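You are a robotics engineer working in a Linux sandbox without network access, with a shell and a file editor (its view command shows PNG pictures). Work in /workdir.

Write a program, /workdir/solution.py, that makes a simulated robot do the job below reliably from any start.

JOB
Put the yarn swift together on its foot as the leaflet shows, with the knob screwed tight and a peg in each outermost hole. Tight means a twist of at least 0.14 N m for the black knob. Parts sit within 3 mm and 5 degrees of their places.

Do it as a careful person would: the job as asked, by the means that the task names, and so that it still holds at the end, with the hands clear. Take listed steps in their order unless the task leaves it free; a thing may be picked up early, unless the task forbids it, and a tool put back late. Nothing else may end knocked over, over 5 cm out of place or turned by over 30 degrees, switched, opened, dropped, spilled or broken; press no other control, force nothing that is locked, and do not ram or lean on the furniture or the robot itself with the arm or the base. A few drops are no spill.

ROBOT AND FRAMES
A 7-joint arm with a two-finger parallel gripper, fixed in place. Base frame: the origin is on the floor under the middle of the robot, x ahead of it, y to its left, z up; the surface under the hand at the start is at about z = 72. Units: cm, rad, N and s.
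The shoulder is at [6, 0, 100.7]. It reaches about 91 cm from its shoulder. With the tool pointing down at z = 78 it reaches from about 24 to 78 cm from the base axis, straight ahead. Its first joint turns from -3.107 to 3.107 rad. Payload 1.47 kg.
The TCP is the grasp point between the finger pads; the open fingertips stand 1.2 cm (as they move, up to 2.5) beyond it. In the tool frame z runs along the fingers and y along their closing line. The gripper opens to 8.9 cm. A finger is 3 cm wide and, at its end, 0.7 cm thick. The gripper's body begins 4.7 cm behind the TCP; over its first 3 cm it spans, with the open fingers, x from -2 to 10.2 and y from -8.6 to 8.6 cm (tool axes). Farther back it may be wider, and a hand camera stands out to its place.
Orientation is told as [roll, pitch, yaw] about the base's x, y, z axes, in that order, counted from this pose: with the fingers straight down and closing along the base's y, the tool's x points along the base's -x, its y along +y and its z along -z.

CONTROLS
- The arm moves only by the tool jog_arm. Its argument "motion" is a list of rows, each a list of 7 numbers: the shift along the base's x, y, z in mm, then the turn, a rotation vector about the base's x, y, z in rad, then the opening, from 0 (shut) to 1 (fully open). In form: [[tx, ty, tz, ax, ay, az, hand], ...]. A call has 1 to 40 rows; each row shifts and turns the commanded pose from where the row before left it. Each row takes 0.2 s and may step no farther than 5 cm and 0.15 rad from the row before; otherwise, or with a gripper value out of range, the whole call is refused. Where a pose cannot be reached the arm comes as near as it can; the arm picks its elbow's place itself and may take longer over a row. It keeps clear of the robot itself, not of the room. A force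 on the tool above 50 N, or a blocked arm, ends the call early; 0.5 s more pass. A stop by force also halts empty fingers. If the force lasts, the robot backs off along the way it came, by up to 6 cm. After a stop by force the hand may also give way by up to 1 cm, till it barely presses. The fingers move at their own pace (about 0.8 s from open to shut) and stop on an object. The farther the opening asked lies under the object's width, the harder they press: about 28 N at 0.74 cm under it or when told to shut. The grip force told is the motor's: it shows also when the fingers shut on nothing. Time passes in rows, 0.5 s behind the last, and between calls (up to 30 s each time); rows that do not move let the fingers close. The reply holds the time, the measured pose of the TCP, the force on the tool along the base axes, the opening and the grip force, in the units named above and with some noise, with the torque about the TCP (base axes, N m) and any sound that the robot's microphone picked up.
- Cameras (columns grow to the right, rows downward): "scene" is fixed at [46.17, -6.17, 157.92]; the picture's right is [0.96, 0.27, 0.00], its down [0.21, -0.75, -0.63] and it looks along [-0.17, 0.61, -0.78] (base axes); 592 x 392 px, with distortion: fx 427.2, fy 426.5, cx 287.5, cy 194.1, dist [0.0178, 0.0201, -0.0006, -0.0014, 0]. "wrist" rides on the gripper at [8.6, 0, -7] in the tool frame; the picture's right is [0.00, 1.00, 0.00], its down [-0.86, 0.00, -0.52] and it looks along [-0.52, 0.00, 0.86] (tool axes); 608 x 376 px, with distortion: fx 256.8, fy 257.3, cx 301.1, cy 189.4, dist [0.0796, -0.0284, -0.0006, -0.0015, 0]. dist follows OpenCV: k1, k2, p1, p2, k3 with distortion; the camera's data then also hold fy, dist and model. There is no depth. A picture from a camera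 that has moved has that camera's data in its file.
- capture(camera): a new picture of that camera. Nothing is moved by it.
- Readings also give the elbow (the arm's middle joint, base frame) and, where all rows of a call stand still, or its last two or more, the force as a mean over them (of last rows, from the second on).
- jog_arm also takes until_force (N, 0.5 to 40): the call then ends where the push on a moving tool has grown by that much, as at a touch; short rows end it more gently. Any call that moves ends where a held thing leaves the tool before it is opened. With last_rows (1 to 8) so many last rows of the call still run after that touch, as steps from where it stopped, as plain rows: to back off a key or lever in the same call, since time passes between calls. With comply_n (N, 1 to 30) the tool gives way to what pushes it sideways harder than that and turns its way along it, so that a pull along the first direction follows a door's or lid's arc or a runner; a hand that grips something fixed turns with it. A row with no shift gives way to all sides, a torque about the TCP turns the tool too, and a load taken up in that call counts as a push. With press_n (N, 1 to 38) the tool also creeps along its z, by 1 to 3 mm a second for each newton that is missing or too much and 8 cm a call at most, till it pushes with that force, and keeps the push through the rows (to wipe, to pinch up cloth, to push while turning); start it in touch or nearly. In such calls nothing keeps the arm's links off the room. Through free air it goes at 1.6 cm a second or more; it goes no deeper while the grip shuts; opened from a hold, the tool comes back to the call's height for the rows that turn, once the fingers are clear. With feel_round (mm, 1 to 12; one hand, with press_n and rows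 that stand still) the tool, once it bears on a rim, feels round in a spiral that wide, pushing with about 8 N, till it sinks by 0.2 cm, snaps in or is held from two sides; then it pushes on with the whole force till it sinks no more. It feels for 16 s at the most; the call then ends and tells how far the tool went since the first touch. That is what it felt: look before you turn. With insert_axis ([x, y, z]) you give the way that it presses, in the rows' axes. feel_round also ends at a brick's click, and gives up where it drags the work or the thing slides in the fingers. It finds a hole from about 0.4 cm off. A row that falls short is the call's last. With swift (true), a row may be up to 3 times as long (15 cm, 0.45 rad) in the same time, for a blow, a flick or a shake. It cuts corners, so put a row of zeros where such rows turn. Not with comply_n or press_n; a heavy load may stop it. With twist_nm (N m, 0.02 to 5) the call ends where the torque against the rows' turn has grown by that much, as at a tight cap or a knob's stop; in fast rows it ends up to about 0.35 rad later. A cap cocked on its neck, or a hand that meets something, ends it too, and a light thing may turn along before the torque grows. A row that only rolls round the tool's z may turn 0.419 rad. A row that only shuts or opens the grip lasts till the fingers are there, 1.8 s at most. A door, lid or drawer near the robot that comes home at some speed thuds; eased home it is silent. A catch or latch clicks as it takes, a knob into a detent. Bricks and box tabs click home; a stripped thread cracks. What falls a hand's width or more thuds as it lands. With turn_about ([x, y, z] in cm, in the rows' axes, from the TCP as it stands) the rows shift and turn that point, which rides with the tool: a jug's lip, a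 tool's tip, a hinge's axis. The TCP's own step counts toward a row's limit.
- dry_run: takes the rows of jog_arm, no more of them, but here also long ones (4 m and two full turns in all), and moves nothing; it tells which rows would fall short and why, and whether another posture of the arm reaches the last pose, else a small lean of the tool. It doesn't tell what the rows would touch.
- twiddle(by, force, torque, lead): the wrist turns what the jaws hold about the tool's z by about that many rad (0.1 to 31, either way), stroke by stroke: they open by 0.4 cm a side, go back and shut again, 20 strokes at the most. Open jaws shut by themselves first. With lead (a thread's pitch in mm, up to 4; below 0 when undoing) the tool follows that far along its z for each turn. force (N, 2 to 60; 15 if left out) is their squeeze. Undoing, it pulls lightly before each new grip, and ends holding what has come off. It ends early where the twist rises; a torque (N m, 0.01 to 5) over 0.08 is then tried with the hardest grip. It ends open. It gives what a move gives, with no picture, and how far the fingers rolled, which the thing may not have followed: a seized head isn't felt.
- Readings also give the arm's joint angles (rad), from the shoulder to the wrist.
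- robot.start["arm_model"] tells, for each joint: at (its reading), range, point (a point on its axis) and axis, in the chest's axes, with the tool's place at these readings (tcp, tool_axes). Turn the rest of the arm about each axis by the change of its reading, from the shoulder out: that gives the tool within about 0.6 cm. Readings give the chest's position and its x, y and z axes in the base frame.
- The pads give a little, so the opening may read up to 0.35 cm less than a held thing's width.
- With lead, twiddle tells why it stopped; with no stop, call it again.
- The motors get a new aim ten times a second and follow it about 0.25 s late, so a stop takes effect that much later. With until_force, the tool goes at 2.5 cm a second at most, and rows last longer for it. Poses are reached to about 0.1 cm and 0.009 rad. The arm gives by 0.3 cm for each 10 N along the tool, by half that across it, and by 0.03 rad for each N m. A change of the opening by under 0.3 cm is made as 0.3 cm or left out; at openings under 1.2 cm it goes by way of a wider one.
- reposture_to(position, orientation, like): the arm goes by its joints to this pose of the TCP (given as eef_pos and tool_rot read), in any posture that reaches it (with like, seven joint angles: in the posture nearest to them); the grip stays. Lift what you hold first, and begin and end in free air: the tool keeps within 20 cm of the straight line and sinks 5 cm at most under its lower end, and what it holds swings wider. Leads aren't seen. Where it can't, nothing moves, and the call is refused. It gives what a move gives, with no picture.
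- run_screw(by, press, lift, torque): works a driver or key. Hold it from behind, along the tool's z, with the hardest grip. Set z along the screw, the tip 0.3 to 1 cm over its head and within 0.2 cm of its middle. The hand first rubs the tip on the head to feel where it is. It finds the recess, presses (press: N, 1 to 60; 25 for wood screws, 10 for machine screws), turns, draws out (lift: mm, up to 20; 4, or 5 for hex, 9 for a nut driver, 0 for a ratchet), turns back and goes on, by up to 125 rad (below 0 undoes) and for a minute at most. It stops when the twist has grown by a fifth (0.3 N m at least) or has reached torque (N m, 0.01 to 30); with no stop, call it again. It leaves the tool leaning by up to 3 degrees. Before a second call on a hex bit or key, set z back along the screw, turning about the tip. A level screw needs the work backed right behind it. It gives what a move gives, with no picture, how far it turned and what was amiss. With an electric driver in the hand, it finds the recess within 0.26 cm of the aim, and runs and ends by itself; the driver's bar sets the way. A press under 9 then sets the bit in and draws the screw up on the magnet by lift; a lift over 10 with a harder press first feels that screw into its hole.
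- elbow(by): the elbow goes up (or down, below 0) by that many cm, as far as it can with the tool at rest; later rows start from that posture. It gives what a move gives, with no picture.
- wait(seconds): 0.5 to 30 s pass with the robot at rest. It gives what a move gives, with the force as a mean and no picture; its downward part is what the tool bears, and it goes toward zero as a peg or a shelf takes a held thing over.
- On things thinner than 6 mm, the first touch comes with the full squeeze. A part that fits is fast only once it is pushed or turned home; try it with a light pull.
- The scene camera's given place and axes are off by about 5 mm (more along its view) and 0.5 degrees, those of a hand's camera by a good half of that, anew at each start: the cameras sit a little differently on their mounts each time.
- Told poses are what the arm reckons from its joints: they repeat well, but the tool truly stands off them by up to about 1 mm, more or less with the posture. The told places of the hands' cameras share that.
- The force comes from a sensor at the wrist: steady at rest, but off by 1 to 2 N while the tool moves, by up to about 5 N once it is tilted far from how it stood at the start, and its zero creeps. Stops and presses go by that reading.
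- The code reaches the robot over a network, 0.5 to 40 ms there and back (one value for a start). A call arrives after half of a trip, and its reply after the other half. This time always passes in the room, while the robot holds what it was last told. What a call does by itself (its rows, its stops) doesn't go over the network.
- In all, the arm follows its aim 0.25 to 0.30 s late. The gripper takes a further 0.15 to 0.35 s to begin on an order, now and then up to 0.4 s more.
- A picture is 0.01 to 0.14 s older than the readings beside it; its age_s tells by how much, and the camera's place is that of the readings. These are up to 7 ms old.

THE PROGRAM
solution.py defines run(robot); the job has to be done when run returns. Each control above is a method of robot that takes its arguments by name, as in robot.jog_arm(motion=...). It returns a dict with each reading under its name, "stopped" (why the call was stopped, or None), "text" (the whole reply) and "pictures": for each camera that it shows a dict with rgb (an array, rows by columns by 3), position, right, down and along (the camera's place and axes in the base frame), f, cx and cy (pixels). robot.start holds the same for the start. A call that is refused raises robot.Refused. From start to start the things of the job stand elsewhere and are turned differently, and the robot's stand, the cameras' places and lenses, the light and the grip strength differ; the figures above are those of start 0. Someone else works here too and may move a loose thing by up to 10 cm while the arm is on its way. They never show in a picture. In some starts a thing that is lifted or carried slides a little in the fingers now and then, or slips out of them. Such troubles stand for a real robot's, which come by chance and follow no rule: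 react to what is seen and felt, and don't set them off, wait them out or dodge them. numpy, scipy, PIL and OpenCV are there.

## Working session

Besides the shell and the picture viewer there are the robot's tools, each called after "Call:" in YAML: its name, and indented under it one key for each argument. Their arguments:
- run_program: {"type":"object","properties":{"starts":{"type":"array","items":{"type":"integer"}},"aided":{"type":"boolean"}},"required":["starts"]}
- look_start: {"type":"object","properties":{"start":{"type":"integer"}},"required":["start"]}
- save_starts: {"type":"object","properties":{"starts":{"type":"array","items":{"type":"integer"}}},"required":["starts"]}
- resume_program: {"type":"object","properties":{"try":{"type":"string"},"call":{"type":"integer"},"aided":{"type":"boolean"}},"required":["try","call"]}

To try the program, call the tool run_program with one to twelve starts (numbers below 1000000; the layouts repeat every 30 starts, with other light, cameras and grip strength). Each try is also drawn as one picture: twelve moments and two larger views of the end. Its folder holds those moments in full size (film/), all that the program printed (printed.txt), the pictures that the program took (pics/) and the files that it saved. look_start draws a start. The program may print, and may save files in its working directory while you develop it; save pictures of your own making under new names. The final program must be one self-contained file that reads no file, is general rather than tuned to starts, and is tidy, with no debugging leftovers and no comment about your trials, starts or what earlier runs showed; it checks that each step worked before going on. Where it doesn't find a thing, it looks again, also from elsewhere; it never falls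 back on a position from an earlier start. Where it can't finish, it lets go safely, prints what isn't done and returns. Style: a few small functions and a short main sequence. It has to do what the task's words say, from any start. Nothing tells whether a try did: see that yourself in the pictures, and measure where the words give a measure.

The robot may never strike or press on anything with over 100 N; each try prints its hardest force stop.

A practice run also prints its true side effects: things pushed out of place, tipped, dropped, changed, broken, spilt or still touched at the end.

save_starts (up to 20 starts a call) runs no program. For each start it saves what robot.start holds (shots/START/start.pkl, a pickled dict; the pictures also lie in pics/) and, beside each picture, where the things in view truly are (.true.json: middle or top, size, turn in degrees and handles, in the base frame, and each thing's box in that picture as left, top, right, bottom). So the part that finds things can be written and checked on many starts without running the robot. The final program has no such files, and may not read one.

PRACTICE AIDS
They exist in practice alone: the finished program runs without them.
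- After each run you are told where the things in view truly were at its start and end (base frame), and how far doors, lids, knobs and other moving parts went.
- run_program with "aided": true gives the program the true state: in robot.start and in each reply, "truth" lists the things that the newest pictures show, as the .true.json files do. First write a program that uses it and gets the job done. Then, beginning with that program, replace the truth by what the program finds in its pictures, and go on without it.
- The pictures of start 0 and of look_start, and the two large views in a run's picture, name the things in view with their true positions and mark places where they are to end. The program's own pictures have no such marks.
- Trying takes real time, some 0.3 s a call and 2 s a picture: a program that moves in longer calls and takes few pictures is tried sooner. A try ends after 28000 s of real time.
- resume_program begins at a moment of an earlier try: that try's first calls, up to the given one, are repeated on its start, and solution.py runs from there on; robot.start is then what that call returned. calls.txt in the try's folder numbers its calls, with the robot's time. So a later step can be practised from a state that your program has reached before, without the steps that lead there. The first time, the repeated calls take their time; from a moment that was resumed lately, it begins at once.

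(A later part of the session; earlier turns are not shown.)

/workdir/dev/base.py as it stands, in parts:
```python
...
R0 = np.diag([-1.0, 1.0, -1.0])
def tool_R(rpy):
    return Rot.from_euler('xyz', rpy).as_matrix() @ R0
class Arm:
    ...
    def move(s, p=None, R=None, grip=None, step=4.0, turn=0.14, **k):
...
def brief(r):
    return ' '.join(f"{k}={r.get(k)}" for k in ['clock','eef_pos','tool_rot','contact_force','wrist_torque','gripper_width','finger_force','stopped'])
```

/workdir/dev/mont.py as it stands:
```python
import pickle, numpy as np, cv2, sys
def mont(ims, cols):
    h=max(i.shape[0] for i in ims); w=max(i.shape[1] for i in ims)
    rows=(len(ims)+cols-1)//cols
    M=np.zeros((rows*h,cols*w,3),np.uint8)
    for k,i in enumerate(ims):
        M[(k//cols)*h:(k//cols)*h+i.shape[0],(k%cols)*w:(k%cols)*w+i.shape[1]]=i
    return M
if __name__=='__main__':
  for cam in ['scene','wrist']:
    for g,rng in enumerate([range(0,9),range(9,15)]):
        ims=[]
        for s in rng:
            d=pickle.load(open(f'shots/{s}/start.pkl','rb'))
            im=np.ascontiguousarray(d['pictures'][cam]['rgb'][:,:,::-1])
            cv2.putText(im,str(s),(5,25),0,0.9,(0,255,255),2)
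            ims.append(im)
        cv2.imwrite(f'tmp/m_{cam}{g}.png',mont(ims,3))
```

Call:
run_program:
  starts: [6]
  aided: true

```text
start 6: the program crashed; ended at 3 s after 2 calls; force stops 0; side effects: none; picture: runs/003_start6/film.png
truly, at the start (base frame, cm): brass washer middle [47.7, 22.3, 73.4], turned -36.0 degrees; dark swift arm middle [25.3, 56.4, 72.9], turned -45.0 degrees; pale swift arm middle [23.8, 64.3, 72.9], turned -42.0 degrees; swift peg middle [59.2, 34.9, 77.5], turned -36.0 degrees; swift peg middle [56.1, 37.1, 77.5], turned -36.0 degrees; swift peg middle [56.9, 31.8, 77.5], turned -36.0 degrees; swift peg middle [53.9, 34.0, 77.5], turned -36.0 degrees; black knob middle [39.5, 31.2, 73.0], turned -159.0 degrees; peg board middle [50.3, 26.0, 73.0], turned -36.0 degrees; leaflet middle [60.3, 56.5, 85.3], turned -42.0 degrees
truly, at the end (base frame, cm): brass washer middle [47.7, 22.3, 73.4], turned -36.0 degrees; dark swift arm middle [25.3, 56.4, 72.9], turned -45.0 degrees; pale swift arm middle [23.8, 64.3, 72.9], turned -42.0 degrees; swift peg middle [59.2, 34.9, 77.5], turned -36.0 degrees; swift peg middle [56.1, 37.1, 77.5], turned -36.0 degrees; swift peg middle [56.9, 31.8, 77.5], turned -36.0 degrees; swift peg middle [53.9, 34.0, 77.5], turned -36.0 degrees; black knob middle [39.5, 31.2, 73.0], turned -159.0 degrees; leaflet middle [60.3, 56.5, 85.3], turned -42.0 degrees; peg board middle [50.3, 26.0, 73.0], turned -36.0 degrees
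clock: 2.9
eef_pos: [51.07, 46.4, 99.91]
tool_rot: [0.004, -0.398, 0.838]
contact_force: [-0.2, 0.0, 1.1]
wrist_torque: [-0.03, 0.01, -0.01]
gripper_width: 8.88
finger_force: 0.1
joint angles: [0.389, 0.335, 0.466, 1.698, -0.194, 0.749, -3.063]
elbow: [18.1, 7.47, 126.81]
joints allow a turn about the tool's z of: [6.283, 0.0]
chest position: [-0.0, -0.0, 100.71]
chest axes: [[1.0, 0.0, 0.0], [0.0, 1.0, 0.0], [0.0, 0.0, 1.0]] ['stopped', 'text', 'clock', 'eef_pos', 'tool_rot', 'contact_force', 'wrist_torque', 'gripper_width', 'finger_force', 'joint angles', 'elbow', "joints allow a turn about the tool's z of", 'chest position', 'chest axes', 'truth', 'pictures'] []
Traceback (most recent call last):
  File "solution.py", line 43, in run
    snap('leaf')
    ~~~~^^^^^^^^
  File "solution.py", line 37, in snap
    r = robot.capture(camera='wrist'); P.append((name, r)); print(name, brief(r), r['joint angles'])
                                                                                  ~^^^^^^^^^^^^^^^^
KeyError: 'joint angles'
```

```bash
cd /workdir; sed -i "s/print(name, brief(r), r\['joint angles'\])/print(name, brief(a.last), a.last['joint angles'], repr(r['text']), list(r))/" solution.py
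```

```text
(no output)
```

Call:
run_program:
  starts: [6]
  aided: true

```text
start 6: the program ran to its end; ended at 14 s after 12 calls; force stops 0; side effects: none; picture: runs/004_start6/film.png
truly, at the start (base frame, cm): brass washer middle [47.7, 22.3, 73.4], turned -36.0 degrees; dark swift arm middle [25.3, 56.4, 72.9], turned -45.0 degrees; pale swift arm middle [23.8, 64.3, 72.9], turned -42.0 degrees; swift peg middle [59.2, 34.9, 77.5], turned -36.0 degrees; swift peg middle [56.1, 37.1, 77.5], turned -36.0 degrees; swift peg middle [56.9, 31.8, 77.5], turned -36.0 degrees; swift peg middle [53.9, 34.0, 77.5], turned -36.0 degrees; black knob middle [39.5, 31.2, 73.0], turned -159.0 degrees; peg board middle [50.3, 26.0, 73.0], turned -36.0 degrees; leaflet middle [60.3, 56.5, 85.3], turned -42.0 degrees
truly, at the end (base frame, cm): brass washer middle [47.7, 22.3, 73.4], turned -36.0 degrees; dark swift arm middle [25.3, 56.4, 72.9], turned -45.0 degrees; pale swift arm middle [23.8, 64.3, 72.9], turned -42.0 degrees; swift peg middle [59.2, 34.9, 77.5], turned -36.0 degrees; swift peg middle [56.1, 37.1, 77.5], turned -36.0 degrees; swift peg middle [56.9, 31.8, 77.5], turned -36.0 degrees; swift peg middle [53.9, 34.0, 77.5], turned -36.0 degrees; black knob middle [39.5, 31.2, 73.0], turned -159.0 degrees; peg board middle [50.3, 26.0, 73.0], turned -36.0 degrees; leaflet middle [60.3, 56.5, 85.3], turned -42.0 degrees
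clock: 2.9
eef_pos: [51.07, 46.4, 99.91]
tool_rot: [0.004, -0.398, 0.838]
contact_force: [-0.2, 0.0, 1.1]
wrist_torque: [-0.03, 0.01, -0.01]
gripper_width: 8.88
finger_force: 0.1
joint angles: [0.389, 0.335, 0.466, 1.698, -0.194, 0.749, -3.063]
elbow: [18.1, 7.47, 126.81]
joints allow a turn about the tool's z of: [6.283, 0.0]
chest position: [-0.0, -0.0, 100.71]
chest axes: [[1.0, 0.0, 0.0], [0.0, 1.0, 0.0], [0.0, 0.0, 1.0]] ['stopped', 'text', 'clock', 'eef_pos', 'tool_rot', 'contact_force', 'wrist_torque', 'gripper_width', 'finger_force', 'joint angles', 'elbow', "joints allow a turn about the tool's z of", 'chest position', 'chest axes', 'truth', 'pictures'] []
leaf clock=2.9 eef_pos=[51.07, 46.4, 99.91] tool_rot=[0.004, -0.398, 0.838] contact_force=[-0.2, 0.0, 1.1] wrist_torque=[-0.03, 0.01, -0.01] gripper_width=8.88 finger_force=0.1 stopped=None [0.389, 0.335, 0.466, 1.698, -0.194, 0.749, -3.063] 'taken' ['stopped', 'text', 'taken', 'truth', 'pictures']
leaf7-11 clock=5.8 eef_pos=[64.97, 48.44, 99.66] tool_rot=[0.002, -0.323, 0.834] contact_force=[0.2, 0.0, 0.8] wrist_torque=[-0.01, 0.05, 0.0] gripper_width=8.88 finger_force=0.0 stopped=None [0.398, 1.25, 1.578, 0.501, -1.445, 1.534, -3.058] 'taken' ['stopped', 'text', 'taken', 'truth', 'pictures']
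leaf711 clock=7.9 eef_pos=[60.56, 53.48, 99.56] tool_rot=[-0.005, -0.314, 0.836] contact_force=[-0.1, -0.2, 1.0] wrist_torque=[0.0, 0.01, 0.0] gripper_width=8.88 finger_force=0.0 stopped=None [0.62, 1.234, 1.407, 0.307, -1.347, 1.531, -3.046] 'taken' ['stopped', 'text', 'taken', 'truth', 'pictures']
leaf-7-11 clock=9.7 eef_pos=[63.21, 43.26, 88.09] tool_rot=[-0.003, -0.302, 0.843] contact_force=[0.2, -0.2, 0.8] wrist_torque=[0.0, 0.03, 0.0] gripper_width=8.88 finger_force=0.0 stopped=None [-0.082, 1.286, 1.44, 1.253, -1.356, 1.253, -2.82] 'taken' ['stopped', 'text', 'taken', 'truth', 'pictures']
leaf-711 clock=12.3 eef_pos=[47.07, 57.94, 88.01] tool_rot=[0.0, -0.297, 0.836] contact_force=[-0.5, 0.0, 1.2] wrist_torque=[-0.03, -0.03, -0.02] gripper_width=8.88 finger_force=0.0 stopped=None [0.232, 1.244, 1.407, 1.297, -1.4, 1.276, -2.452] 'taken' ['stopped', 'text', 'taken', 'truth', 'pictures']
over clock=14.3 eef_pos=[34.99, 39.98, 100.01] tool_rot=[0.005, -0.005, 0.838] contact_force=[0.2, -0.9, 0.0] wrist_torque=[0.09, 0.04, -0.01] gripper_width=8.88 finger_force=0.0 stopped=None [-0.281, 1.012, 1.824, 1.801, -0.969, 1.649, -2.361] 'taken' ['stopped', 'text', 'taken', 'truth', 'pictures']
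```

```bash
cd /workdir; ls runs/004_start6 runs/004_start6/pics; cat runs/004_start6/calls.txt | cut -c1-200; python3 - <<'E'
import sys; sys.path.insert(0,'dev')
from mont import *
P=pickle.load(open('runs/004_start6/expl.pkl','rb'))
ims=[cv2.resize(r['pictures']['wrist']['rgb'][::-1,::-1,::-1],None,fx=1.5,fy=1.5,interpolation=cv2.INTER_CUBIC) for n,r in P]
cv2.imwrite('tmp/a.png',mont(ims,2))
E
```

```text
runs/004_start6:
calls.txt
expl.pkl
film
film.png
pics
printed.txt
solution.py

runs/004_start6/pics:
000_scene.json
000_scene.png
000_wrist.json
000_wrist.png
002_wrist.json
002_wrist.png
005_wrist.json
005_wrist.png
007_wrist.json
007_wrist.png
009_wrist.json
009_wrist.png
012_wrist.json
012_wrist.png
014_wrist.json
014_wrist.png
1 2.9 s jog_arm
2 2.9 s capture
3 5.8 s jog_arm
4 5.8 s capture
5 7.9 s jog_arm
6 7.9 s capture
7 9.7 s jog_arm
8 9.8 s capture
9 12.3 s jog_arm
10 12.4 s capture
11 14.3 s jog_arm
12 14.3 s capture
```

View /workdir/tmp/a.png

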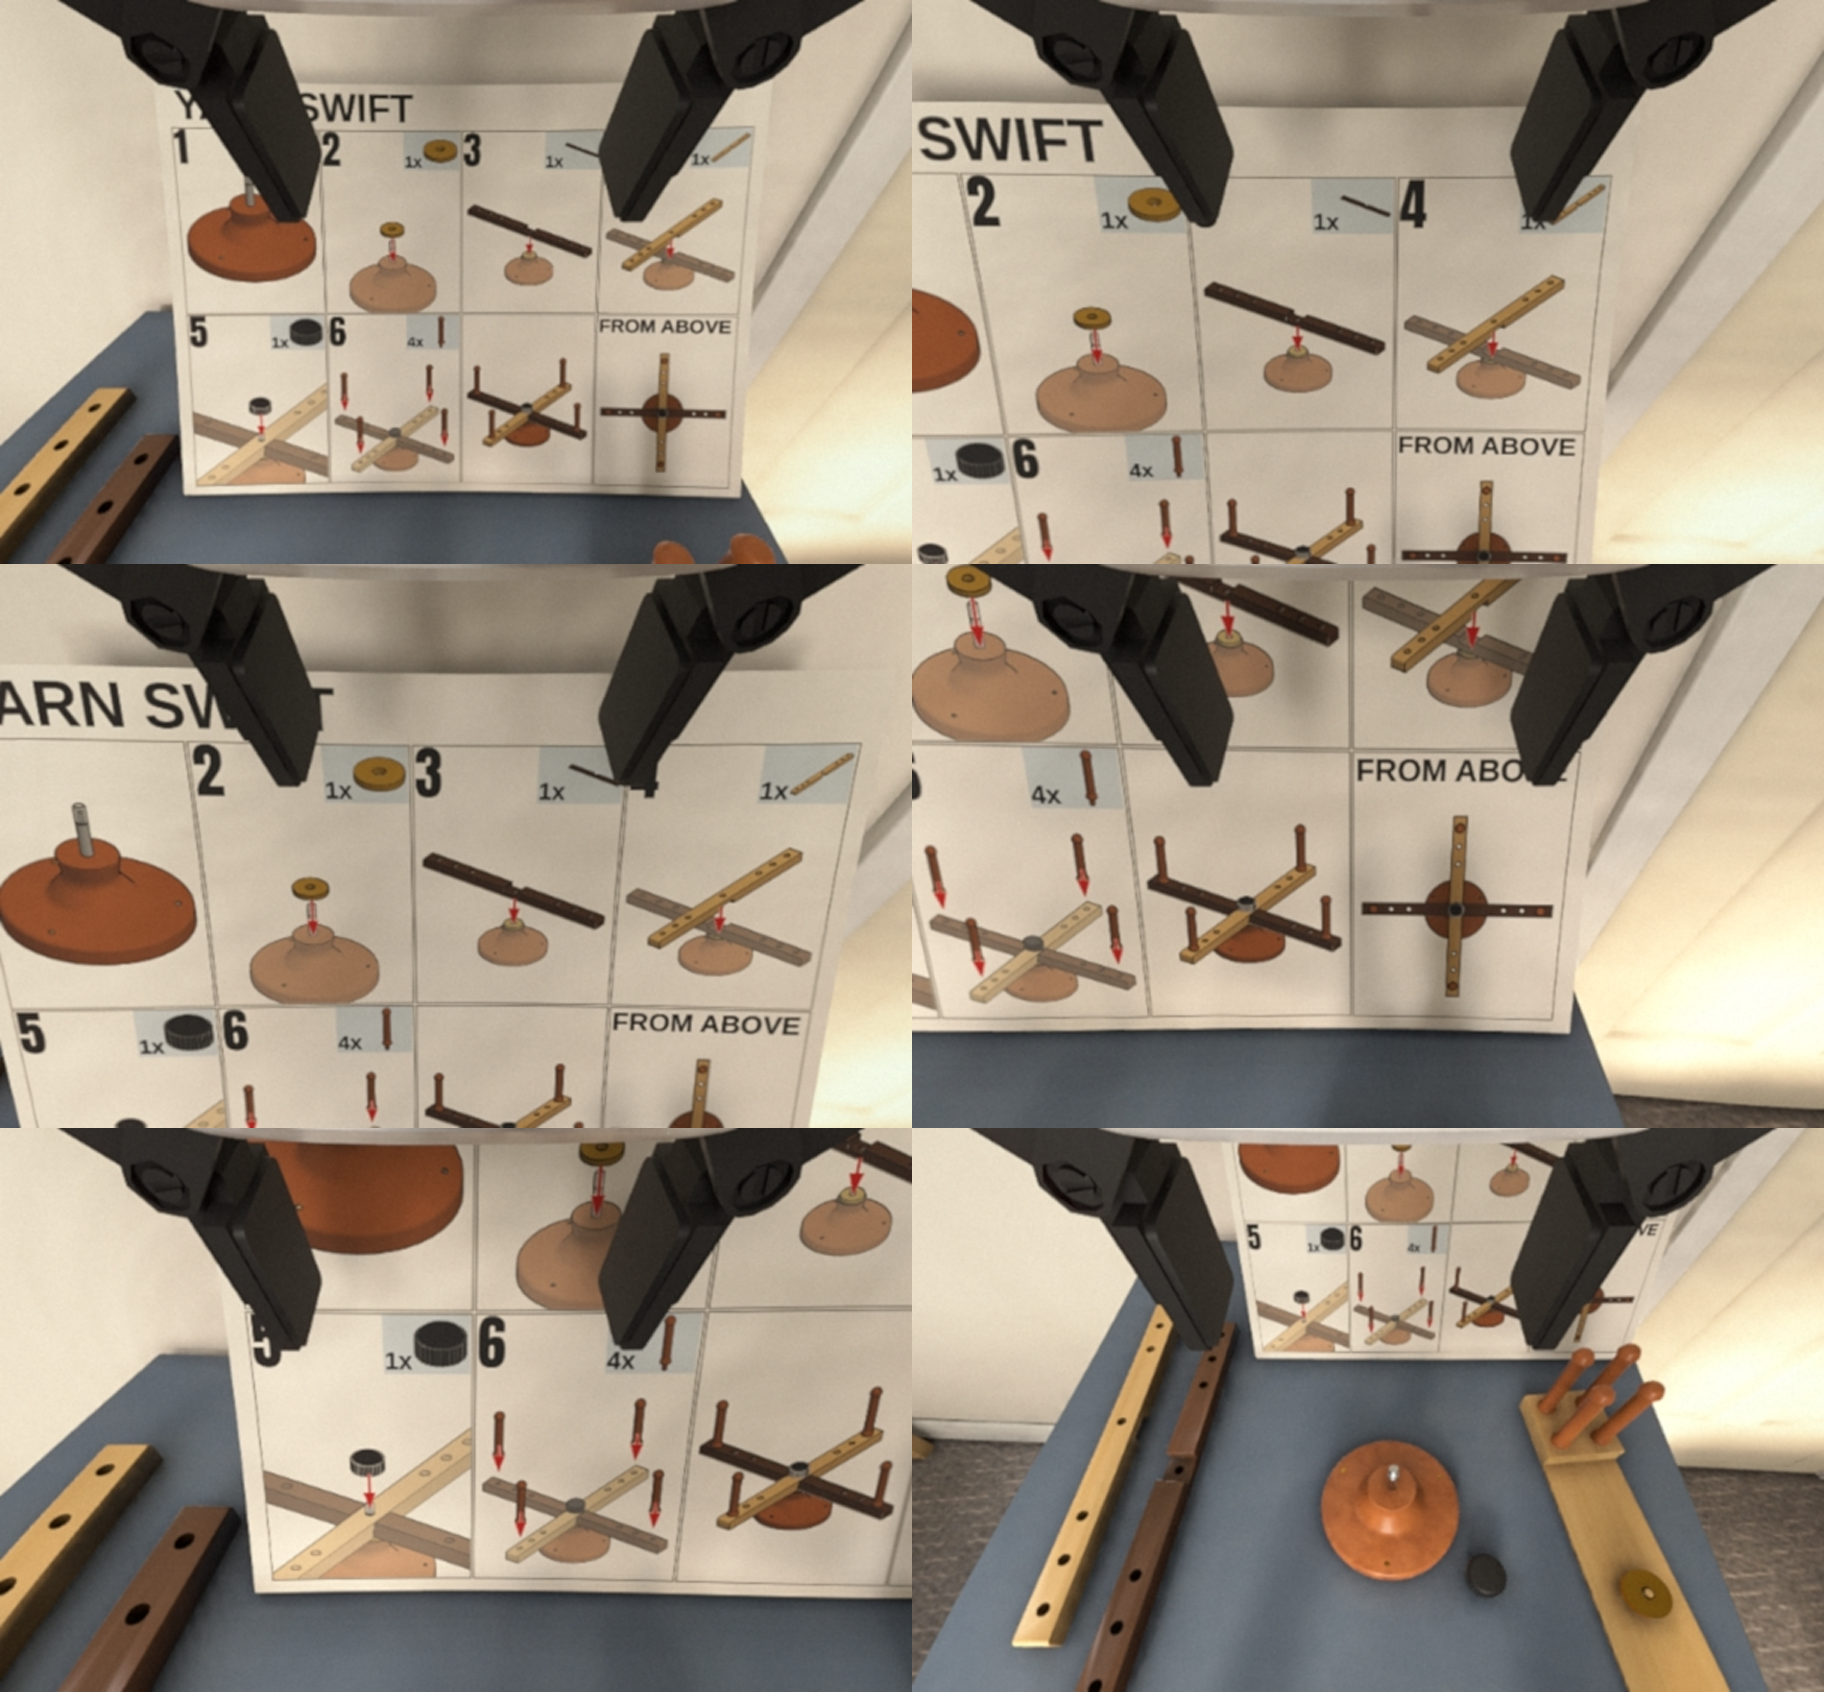

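```bash
cd /workdir; cat > dev/cam.py <<'E'
import numpy as np, cv2
class View:
    def __init__(s, pic):
        s.rgb = pic['rgb']; s.c = np.array(pic['position'], float)
        A = np.array([pic['right'], pic['down'], pic['along']], float)
        U,_,V = np.linalg.svd(A); s.A = U@V
        s.K = np.array([[pic['f'],0,pic['cx']],[0,pic.get('fy',pic['f']),pic['cy']],[0,0,1.]])
        s.d = np.array(pic.get('dist',[0]*5), float)
    def project(s, P):
        q = (np.asarray(P,float)-s.c) @ s.A.T
        z = np.maximum(q[...,2],1e-3); x=q[...,0]/z; y=q[...,1]/z
        r2=np.minimum(x*x+y*y,2.6); k1,k2,p1,p2,k3=s.d
        g=1+r2*(k1+r2*(k2+r2*k3))
        xd=x*g+2*p1*x*y+p2*(r2+2*x*x); yd=y*g+p1*(r2+2*y*y)+2*p2*x*y
        return np.stack([xd*s.K[0,0]+s.K[0,2], yd*s.K[1,1]+s.K[1,2]],-1)
    def ray(s, uv):
        uv=np.asarray(uv,float)
        n=cv2.undistortPointsIter(uv.reshape(-1,1,2),s.K,s.d,None,None,(3,30,1e-9)).reshape(-1,2)
        d=np.c_[n,np.ones(len(n))]@s.A
        return (d/np.linalg.norm(d,axis=1,keepdims=True)).reshape(uv.shape[:-1]+(3,))
    def at_z(s, uv, z):
        d=s.ray(uv); return s.c+d*((z-s.c[2])/d[...,2])[...,None]
    def sample(s,P):
        uv=s.project(P).astype(np.float32)
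        return cv2.remap(s.rgb,uv[...,0],uv[...,1],cv2.INTER_CUBIC)
    def plane(s,o,ex,ey,w,h,res):
        a=np.arange(-w/2,w/2+1e-6,res); b=np.arange(h/2,-h/2-1e-6,-res)
        P=np.asarray(o,float)+a[None,:,None]*np.asarray(ex,float)+b[:,None,None]*np.asarray(ey,float)
        return s.sample(P)
def tri(views,uvs):
    A=np.zeros((3,3));b=np.zeros(3)
    for v,uv in zip(views,uvs):
        d=v.ray(uv); M=np.eye(3)-np.outer(d,d); A+=M; b+=M@v.c
    return np.linalg.solve(A,b)
E
python3 - <<'E'
import sys,pickle; sys.path.insert(0,'dev')
from cam import *
P=pickle.load(open('runs/004_start6/expl.pkl','rb'))
d=pickle.load(open('shots/6/start.pkl','rb'))
v1=View(P[-1][1]['pictures']['wrist']); v0=View(d['pictures']['wrist']); vs=View(d['pictures']['scene'])
u1=(607-(1392-912)/1.5,375-(1470-1128)/1.5)
print(tri([v0,v1,vs],[(294,971-752),u1,(281,998-784)]))
print(P[-1][1]['truth'])
E
cat dev/base.py > solution.py; cat >> solution.py <<'E'
def cam_pose(target, dist, yaw, pitch):
    R = Rot.from_euler('z', yaw).as_matrix() @ Rot.from_euler('y', pitch).as_matrix() @ R0
    along = R @ np.array([-0.52,0,0.86])
    c = np.array(target) - dist*along
    return c - R @ np.array([8.6,0,-7]), R
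def run(robot):
    a = Arm(robot)
    P = []
    def snap(name):
        r = robot.capture(camera='wrist'); P.append((name, r, a.last)); print(name, brief(a.last), a.last['joint angles'])
    def view(name, t, d, yaw, pitch):
        p, R = cam_pose(t, d, yaw, pitch)
        a.move([p[0],p[1],max(92,p[2])], R); a.move(p, R); snap(name); a.move([p[0],p[1],max(92,p[2])], R)
    foot = np.array([40.3,41.5,78])
    view('foot_side', foot+[0,0,1], 16, 0.3, -0.6)
    view('foot_top', foot, 15, 0.3, 0)
    view('peg_side', [53.9,34,79], 16, 0.0, -0.6)
    view('peg_side2', [53.9,34,76], 15, -0.6, -0.5)
    view('washer', [47.7,22.3,73.4], 14, -0.6, 0)
    view('washer_side', [47.7,22.3,73.4], 16, -0.3, -0.5)
    view('knob', [39.5,31.2,73], 15, 0.0, -0.4)
    view('dark', [25.3,56.4,73.8], 15, 0.8, 0)
    view('dark_side', [25.3,58.4,73.8], 18, -0.8, -0.3)
    view('foot_side2', foot+[0,0,1], 16, -0.9, -0.6)
    a.move([35,40,100], tool_R([0,0,-0.8])); snap('over')
    for g in (0.8,0.6,0.4,0.3,0.2,0.1,0.0):
        a.move(grip=g); snap(f'g{g}')
    pickle.dump(P, open('expl.pkl','wb'))
E
```

```text
[36.99662072 40.72105597 80.94799715]
[{'name': 'brass washer', 'centre': [47.7, 22.3, 73.4], 'size': [3.4, 3.4, 0.5], 'yaw': -36.0, 'tilt': 0, 'foot_top_z': [73.2, 73.7]}, {'name': 'dark swift arm', 'centre': [25.3, 56.4, 72.9], 'size': [2.6, 37.0, 1.8], 'yaw': -45.0, 'tilt': 0, 'foot_top_z': [72.0, 73.8]}, {'name': 'pale swift arm', 'centre': [23.8, 64.3, 72.9], 'size': [2.6, 37.0, 1.8], 'yaw': -42.0, 'tilt': 0, 'foot_top_z': [72.0, 73.8]}, {'name': 'swift peg', 'centre': [59.2, 34.9, 77.5], 'size': [1.8, 1.8, 10.0], 'yaw': -36.0, 'tilt': 0, 'foot_top_z': [72.5, 82.5]}, {'name': 'swift peg', 'centre': [56.1, 37.1, 77.5], 'size': [1.8, 1.8, 10.0], 'yaw': -36.0, 'tilt': 0, 'foot_top_z':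 [72.5, 82.5]}, {'name': 'swift peg', 'centre': [56.9, 31.8, 77.5], 'size': [1.8, 1.8, 10.0], 'yaw': -36.0, 'tilt': 0, 'foot_top_z': [72.5, 82.5]}, {'name': 'swift peg', 'centre': [53.9, 34.0, 77.5], 'size': [1.8, 1.8, 10.0], 'yaw': -36.0, 'tilt': 0, 'foot_top_z': [72.5, 82.5]}, {'name': 'black knob', 'centre': [39.5, 31.2, 73.0], 'size': [3.1, 3.1, 2.0], 'yaw': -159.0, 'tilt': 0, 'foot_top_z': [72.0, 74.0]}, {'name': 'peg board', 'centre': [50.3, 26.0, 73.0], 'size': [7.0, 28.0, 2.0], 'yaw': -36.0, 'tilt': 0, 'foot_top_z': [72.0, 74.0]}, {'name': 'leaflet', 'centre': [60.3, 56.5, 85.3], 'size': [42.0, 19.3, 26.5], 'yaw': -42.0, 'tilt': 0, 'foot_top_z': [72.0, 98.5]}]
```

```bash
cd /workdir; sed -i 's/foot = np.array(\[40.3,41.5,78\])/foot = np.array([37.0,40.7,78])/' solution.py
```

```text
(no output)
```

Call:
run_program:
  starts: [6]
  aided: true

```text
start 6: the program ran to its end; ended at 55 s after 56 calls; force stops 0; side effects: none; picture: runs/005_start6/film.png
truly, at the start (base frame, cm): brass washer middle [47.7, 22.3, 73.4], turned -36.0 degrees; dark swift arm middle [25.3, 56.4, 72.9], turned -45.0 degrees; pale swift arm middle [23.8, 64.3, 72.9], turned -42.0 degrees; swift peg middle [59.2, 34.9, 77.5], turned -36.0 degrees; swift peg middle [56.1, 37.1, 77.5], turned -36.0 degrees; swift peg middle [56.9, 31.8, 77.5], turned -36.0 degrees; swift peg middle [53.9, 34.0, 77.5], turned -36.0 degrees; black knob middle [39.5, 31.2, 73.0], turned -159.0 degrees; peg board middle [50.3, 26.0, 73.0], turned -36.0 degrees; leaflet middle [60.3, 56.5, 85.3], turned -42.0 degrees
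truly, at the end (base frame, cm): brass washer middle [47.7, 22.3, 73.4], turned -36.0 degrees; dark swift arm middle [25.3, 56.4, 72.9], turned -45.0 degrees; pale swift arm middle [23.8, 64.3, 72.9], turned -42.0 degrees; swift peg middle [59.2, 34.9, 77.5], turned -36.0 degrees; swift peg middle [56.1, 37.2, 77.5], turned -36.0 degrees; swift peg middle [56.9, 31.8, 77.5], turned -36.0 degrees; swift peg middle [53.9, 34.0, 77.5], turned -36.0 degrees; black knob middle [39.5, 31.2, 73.0], turned -159.0 degrees; peg board middle [50.3, 26.0, 73.0], turned -36.0 degrees; leaflet middle [60.3, 56.5, 85.3], turned -42.0 degrees
None [1.119, 0.649, 0.141, 1.637, -0.11, 0.864, -2.635]
dark_side clock=38.1 eef_pos=[23.06, 60.65, 81.61] tool_rot=[-0.005, -0.299, -0.799] contact_force=[-0.5, -1.0, 0.5] wrist_torque=[0.15, -0.08, 0.04] gripper_width=8.88 finger_force=0.0 stopped=None [1.478, 0.867, -0.157, 1.196, -0.129, 1.26, -0.925]
foot_side2 clock=42.3 eef_pos=[34.76, 43.56, 84.7] tool_rot=[0.005, -0.602, -0.906] contact_force=[-0.8, -1.8, 0.7] wrist_torque=[0.26, -0.07, 0.14] gripper_width=8.88 finger_force=0.0 stopped=None [1.429, 0.552, -0.279, 1.712, -0.401, 1.229, -0.867]
over clock=44.9 eef_pos=[34.9, 40.04, 99.96] tool_rot=[-0.003, 0.0, -0.803] contact_force=[0.0, -0.4, -0.6] wrist_torque=[0.07, 0.01, 0.0] gripper_width=8.88 finger_force=0.1 stopped=None [1.239, 0.065, -0.302, 1.873, 0.023, 1.21, -1.41]
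g0.8 clock=47.0 eef_pos=[34.93, 39.94, 99.98] tool_rot=[-0.002, 0.0, -0.799] contact_force=[0.0, -0.3, 0.1] wrist_torque=[0.05, -0.01, -0.02] gripper_width=7.07 finger_force=0.0 stopped=None [1.237, 0.063, -0.302, 1.876, 0.021, 1.206, -1.414]
g0.6 clock=48.4 eef_pos=[34.96, 40.0, 99.94] tool_rot=[-0.002, 0.0, -0.799] contact_force=[-0.4, -0.3, -0.3] wrist_torque=[0.04, -0.08, -0.01] gripper_width=5.28 finger_force=0.1 stopped=None [1.237, 0.065, -0.302, 1.874, 0.021, 1.206, -1.415]
g0.4 clock=49.6 eef_pos=[34.97, 40.0, 99.94] tool_rot=[-0.002, 0.0, -0.799] contact_force=[-0.5, -0.2, 0.0] wrist_torque=[0.03, -0.07, -0.01] gripper_width=3.6 finger_force=0.0 stopped=None [1.237, 0.065, -0.302, 1.874, 0.021, 1.206, -1.415]
g0.3 clock=51.0 eef_pos=[34.96, 40.0, 99.94] tool_rot=[-0.002, 0.0, -0.799] contact_force=[-0.5, -0.2, -0.2] wrist_torque=[0.03, -0.08, -0.02] gripper_width=2.69 finger_force=0.0 stopped=None [1.237, 0.065, -0.302, 1.874, 0.021, 1.206, -1.415]
g0.2 clock=52.4 eef_pos=[34.97, 40.0, 99.94] tool_rot=[-0.002, 0.0, -0.799] contact_force=[-0.4, -0.1, -0.3] wrist_torque=[0.02, -0.06, -0.01] gripper_width=1.79 finger_force=0.1 stopped=None [1.237, 0.065, -0.302, 1.874, 0.021, 1.206, -1.415]
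g0.1 clock=53.6 eef_pos=[34.97, 40.0, 99.94] tool_rot=[-0.002, 0.0, -0.799] contact_force=[-0.4, -0.2, -0.3] wrist_torque=[0.04, -0.06, -0.01] gripper_width=0.8 finger_force=0.2 stopped=None [1.237, 0.065, -0.302, 1.874, 0.021, 1.206, -1.415]
g0.0 clock=54.8 eef_pos=[34.97, 40.0, 99.94] tool_rot=[-0.002, 0.0, -0.799] contact_force=[-0.5, -0.2, -0.1] wrist_torque=[0.03, -0.09, -0.02] gripper_width=0.0 finger_force=22.7 stopped=None [1.237, 0.065, -0.302, 1.874, 0.021, 1.206, -1.415]
```

```bash
cd /workdir; head -8 runs/005_start6/printed.txt | cut -c1-250; python3 - <<'E'
import sys; sys.path.insert(0,'dev')
from mont import *
P=pickle.load(open('runs/005_start6/expl.pkl','rb'))
ims=[np.ascontiguousarray(r['pictures']['wrist']['rgb'][::-1,::-1,::-1]) for n,r,_ in P]
cv2.imwrite('tmp/a.png',mont(ims[:12],3))
E
```

```text
foot_side clock=2.5 eef_pos=[33.67, 39.64, 84.68] tool_rot=[-0.003, -0.6, 0.304] contact_force=[-0.7, -1.2, 2.3] wrist_torque=[0.11, 0.11, 0.07] gripper_width=8.88 finger_force=0.2 stopped=None [0.974, 0.089, 0.042, 2.431, -1.229, 0.41, -1.323]
foot_top clock=6.6 eef_pos=[37.71, 40.97, 83.9] tool_rot=[-0.004, 0.0, 0.3] contact_force=[0.0, -0.1, -0.3] wrist_torque=[0.0, -0.01, 0.0] gripper_width=8.88 finger_force=0.1 stopped=None [0.946, 0.321, -0.037, 2.018, 0.012, 0.805, -2.539]
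peg_side clock=10.3 eef_pos=[50.4, 34.07, 84.78] tool_rot=[-0.002, -0.604, 0.003] contact_force=[0.2, -1.0, 2.0] wrist_torque=[0.14, 0.19, 0.09] gripper_width=8.88 finger_force=0.0 stopped=None [1.007, 0.297, -0.319, 2.19, -0.995, 0.354, -1.525]
peg_side2 clock=14.0 eef_pos=[52.16, 35.23, 81.56] tool_rot=[0.002, -0.499, -0.595] contact_force=[-1.0, -1.4, 1.4] wrist_torque=[0.24, -0.04, 0.12] gripper_width=8.88 finger_force=0.0 stopped=None [1.016, 0.532, -0.253, 1.864, -0.552, 0.745, -1.337]
washer clock=18.1 eef_pos=[48.75, 21.59, 78.37] tool_rot=[-0.004, -0.002, -0.6] contact_force=[0.3, -0.2, 0.1] wrist_torque=[0.02, 0.04, 0.0] gripper_width=8.88 finger_force=0.1 stopped=None [0.702, 0.339, -0.234, 2.203, 0.127, 0.616, -2.164]
washer_side clock=22.5 eef_pos=[44.87, 23.14, 79.4] tool_rot=[0.0, -0.499, -0.298] contact_force=[-0.6, -0.8, 1.6] wrist_torque=[0.15, 0.02, 0.08] gripper_width=8.88 finger_force=0.1 stopped=None [0.719, 0.18, -0.119, 2.457, -1.126, 0.405, -1.204]
knob clock=26.5 eef_pos=[37.98, 31.14, 78.65] tool_rot=[-0.003, -0.403, 0.001] contact_force=[-0.8, -1.2, 2.0] wrist_torque=[0.17, 0.01, 0.06] gripper_width=8.88 finger_force=0.0 stopped=None [0.901, 0.182, -0.106, 2.482, -0.958, 0.33, -1.45]
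dark clock=32.2 eef_pos=[25.88, 56.98, 79.78] tool_rot=[0.0, 0.002, 0.797] contact_force=[0.5, -0.3, -0.2] wrist_torque=[0.05, 0.07, 0.0] gripper_width=8.88 finger_force=0.2 stopped=None [1.119, 0.649, 0.141, 1.637, -0.11, 0.864, -2.635]
```

View /workdir/tmp/a.png

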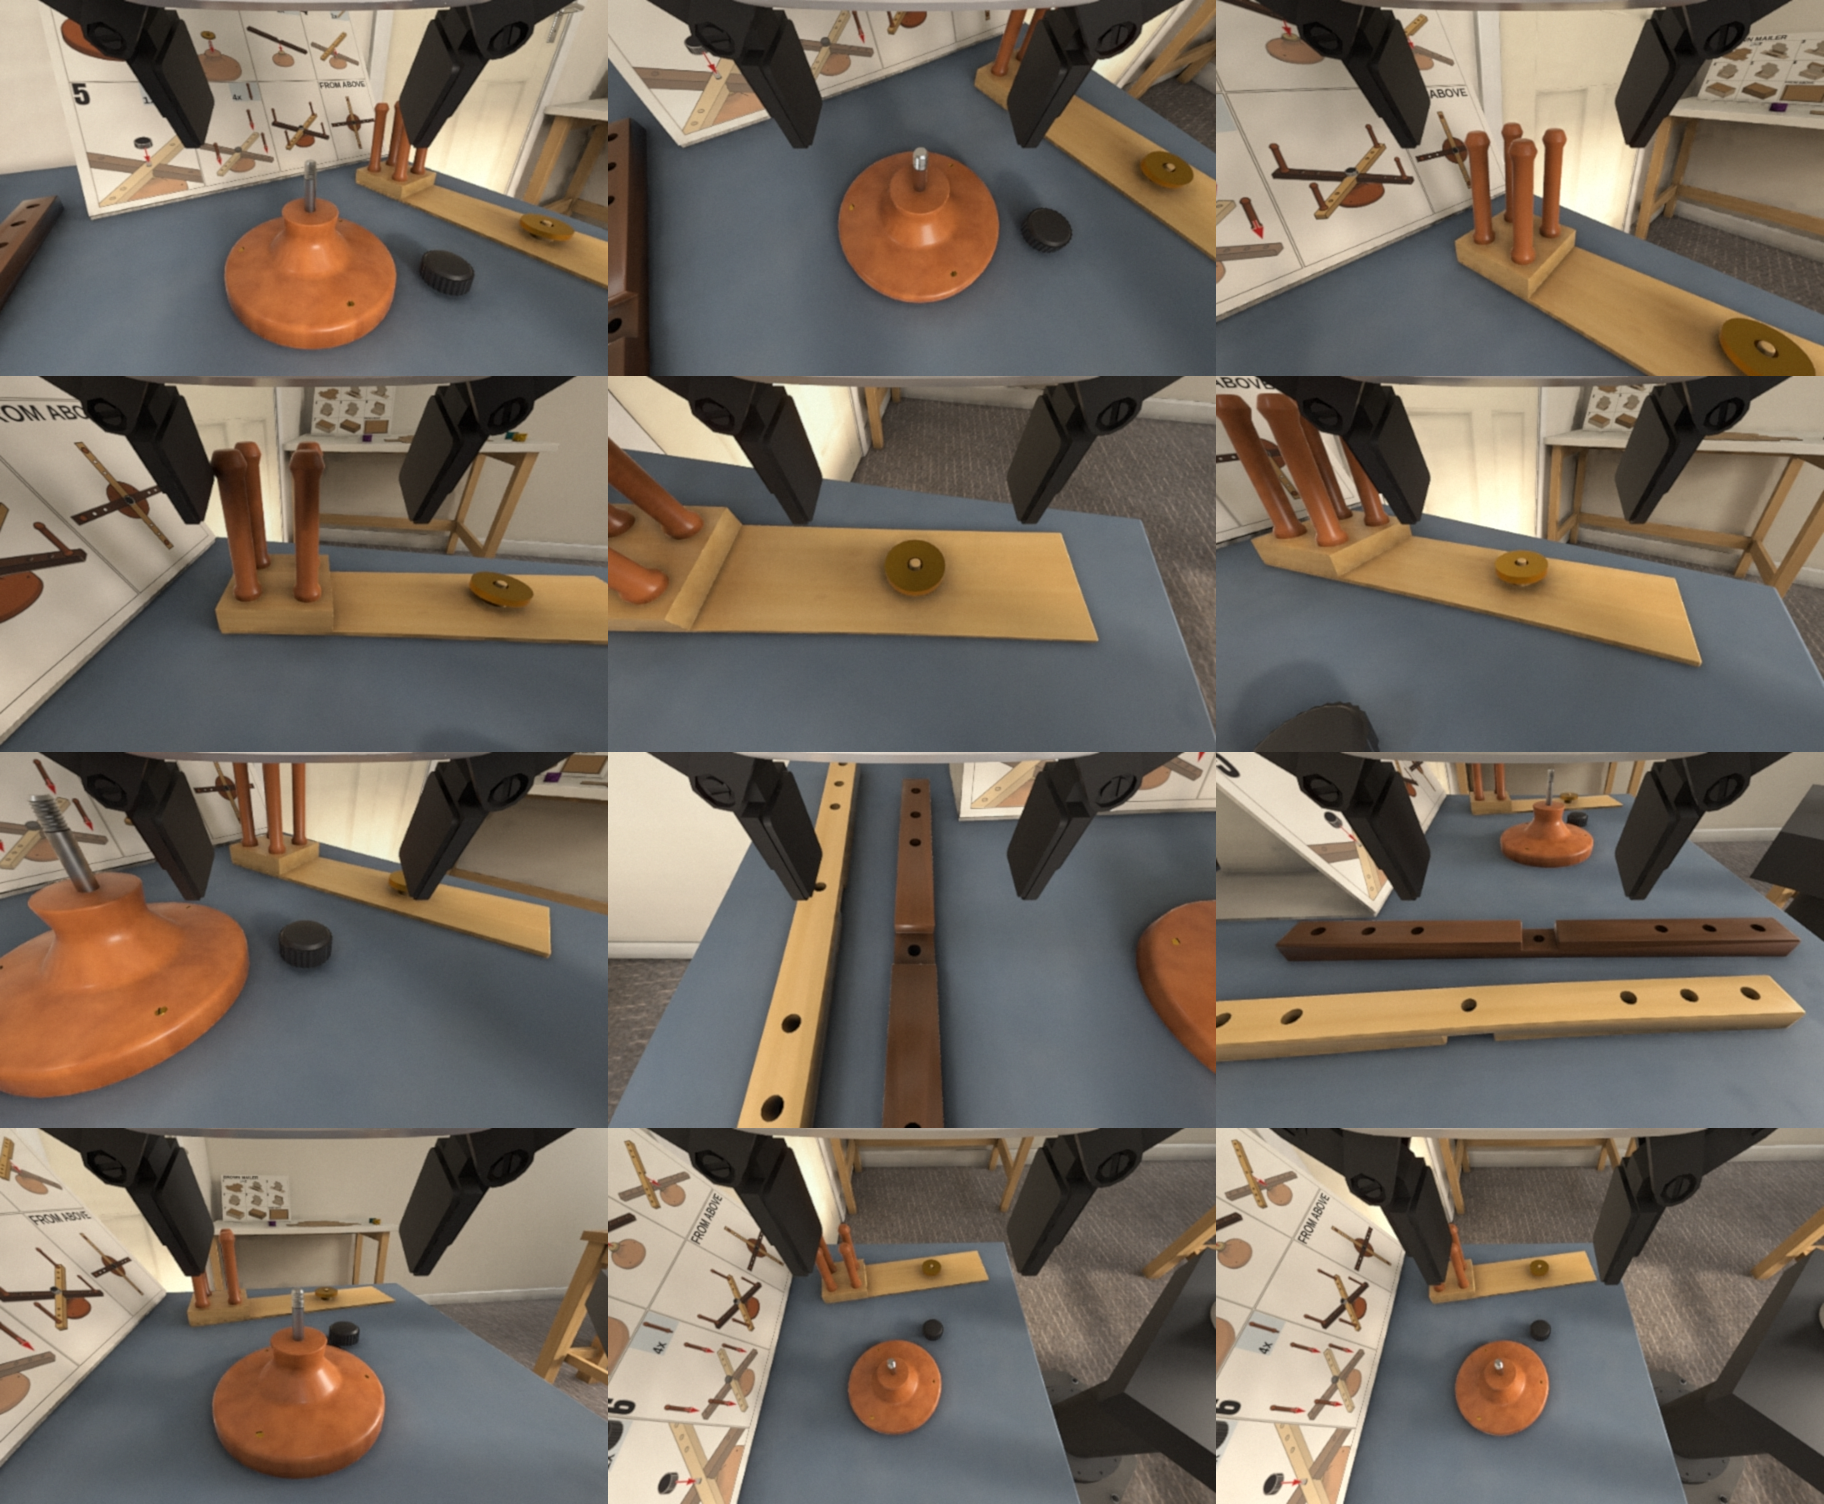

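```bash
cd /workdir; cat > dev/grid.py <<'E'
import numpy as np, cv2
def gridded(im,w,h,res,y0=0,step=1,x0=0):
    im=np.ascontiguousarray(im[:,:,::-1]); ov=im.copy()
    for a in np.arange(np.ceil((x0-w/2)/step)*step,x0+w/2+1e-6,step):
        u=int(round((a-x0+w/2)/res)); cv2.line(ov,(u,0),(u,im.shape[0]),(0,255,0),1); cv2.putText(im,f'{a:g}',(u+2,12),0,0.4,(0,255,255),1);cv2.putText(ov,f'{a:g}',(u+2,12),0,0.4,(0,255,255),1)
    for b in np.arange(np.ceil((y0-h/2)/step)*step,y0+h/2+1e-6,step):
        v=int(round((h/2-(b-y0))/res)); cv2.line(ov,(0,v),(im.shape[1],v),(0,255,0),1); cv2.putText(im,f'{b:g}',(2,v-2),0,0.4,(0,255,255),1);cv2.putText(ov,f'{b:g}',(2,v-2),0,0.4,(0,255,255),1)
    return cv2.addWeighted(im,0.75,ov,0.25,0)
E
python3 - <<'E'
import sys; sys.path.insert(0,'dev')
from mont import *; from cam import *; from grid import *
P=pickle.load(open('runs/005_start6/expl.pkl','rb'))
V={n:View(r['pictures']['wrist']) for n,r,_ in P}
def f(x,y,i): return (607-(x-608*(i%3)),375-(y-376*(i//3)))
tip=tri([V['foot_side'],V['foot_top'],V['knob'],V['foot_side2']],[f(310,162,0),f(920,151,1),f(42,799,6),f(298,1291,9)])
print(tip)
ims=[]
def side(n,o,w,h,res):
    v=V[n]; d=np.array(o)-v.c; d[2]=0; d/=np.linalg.norm(d); ex=np.array([d[1],-d[0],0])
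    return gridded(v.plane(o,ex,[0,0,1],w,h,res),w,h,res,o[2])
for n in ['foot_side','knob','foot_side2']: ims.append(side(n,[tip[0],tip[1],77],12,12,0.02))
ims.append(side('peg_side',[53.9,34.0,77.5],12,12,0.02))
ims.append(side('peg_side2',[53.9,34.0,77.5],12,12,0.02))
ims.append(side('peg_side2',[47.7,22.3,73.5],6,6,0.01))
cv2.imwrite('tmp/a.png',mont(ims,3))
ims=[]
a=np.radians(45); ex=np.array([np.cos(a),np.sin(a),0]); ey=np.array([-ex[1],ex[0],0])
ims.append(gridded(V['dark_side'].plane([25.3,56.4,73.8],ex,ey,40,4,0.022),40,4,0.022))
ims.append(gridded(V['dark'].plane([25.3,56.4,73.8],ex,ey,40,4,0.022),40,4,0.022))
ims.append(gridded(V['dark_side'].plane([25.3,56.4,72.9],ex,ey,40,4,0.022),40,4,0.022))
a=np.radians(48); ex=np.array([np.cos(a),np.sin(a),0]); ey=np.array([-ex[1],ex[0],0])
ims.append(gridded(V['dark_side'].plane([23.8,64.3,73.8],ex,ey,40,4,0.022),40,4,0.022))
ims.append(gridded(V['dark_side'].plane(np.array([23.8,64.3,73])+1.3*ey,ex,[0,0,1],40,4,0.022),40,4,0.022,73))
cv2.imwrite('tmp/b.png',mont(ims,1))
E
```

```text
[37.82067951 40.60444994 80.15651957]
```

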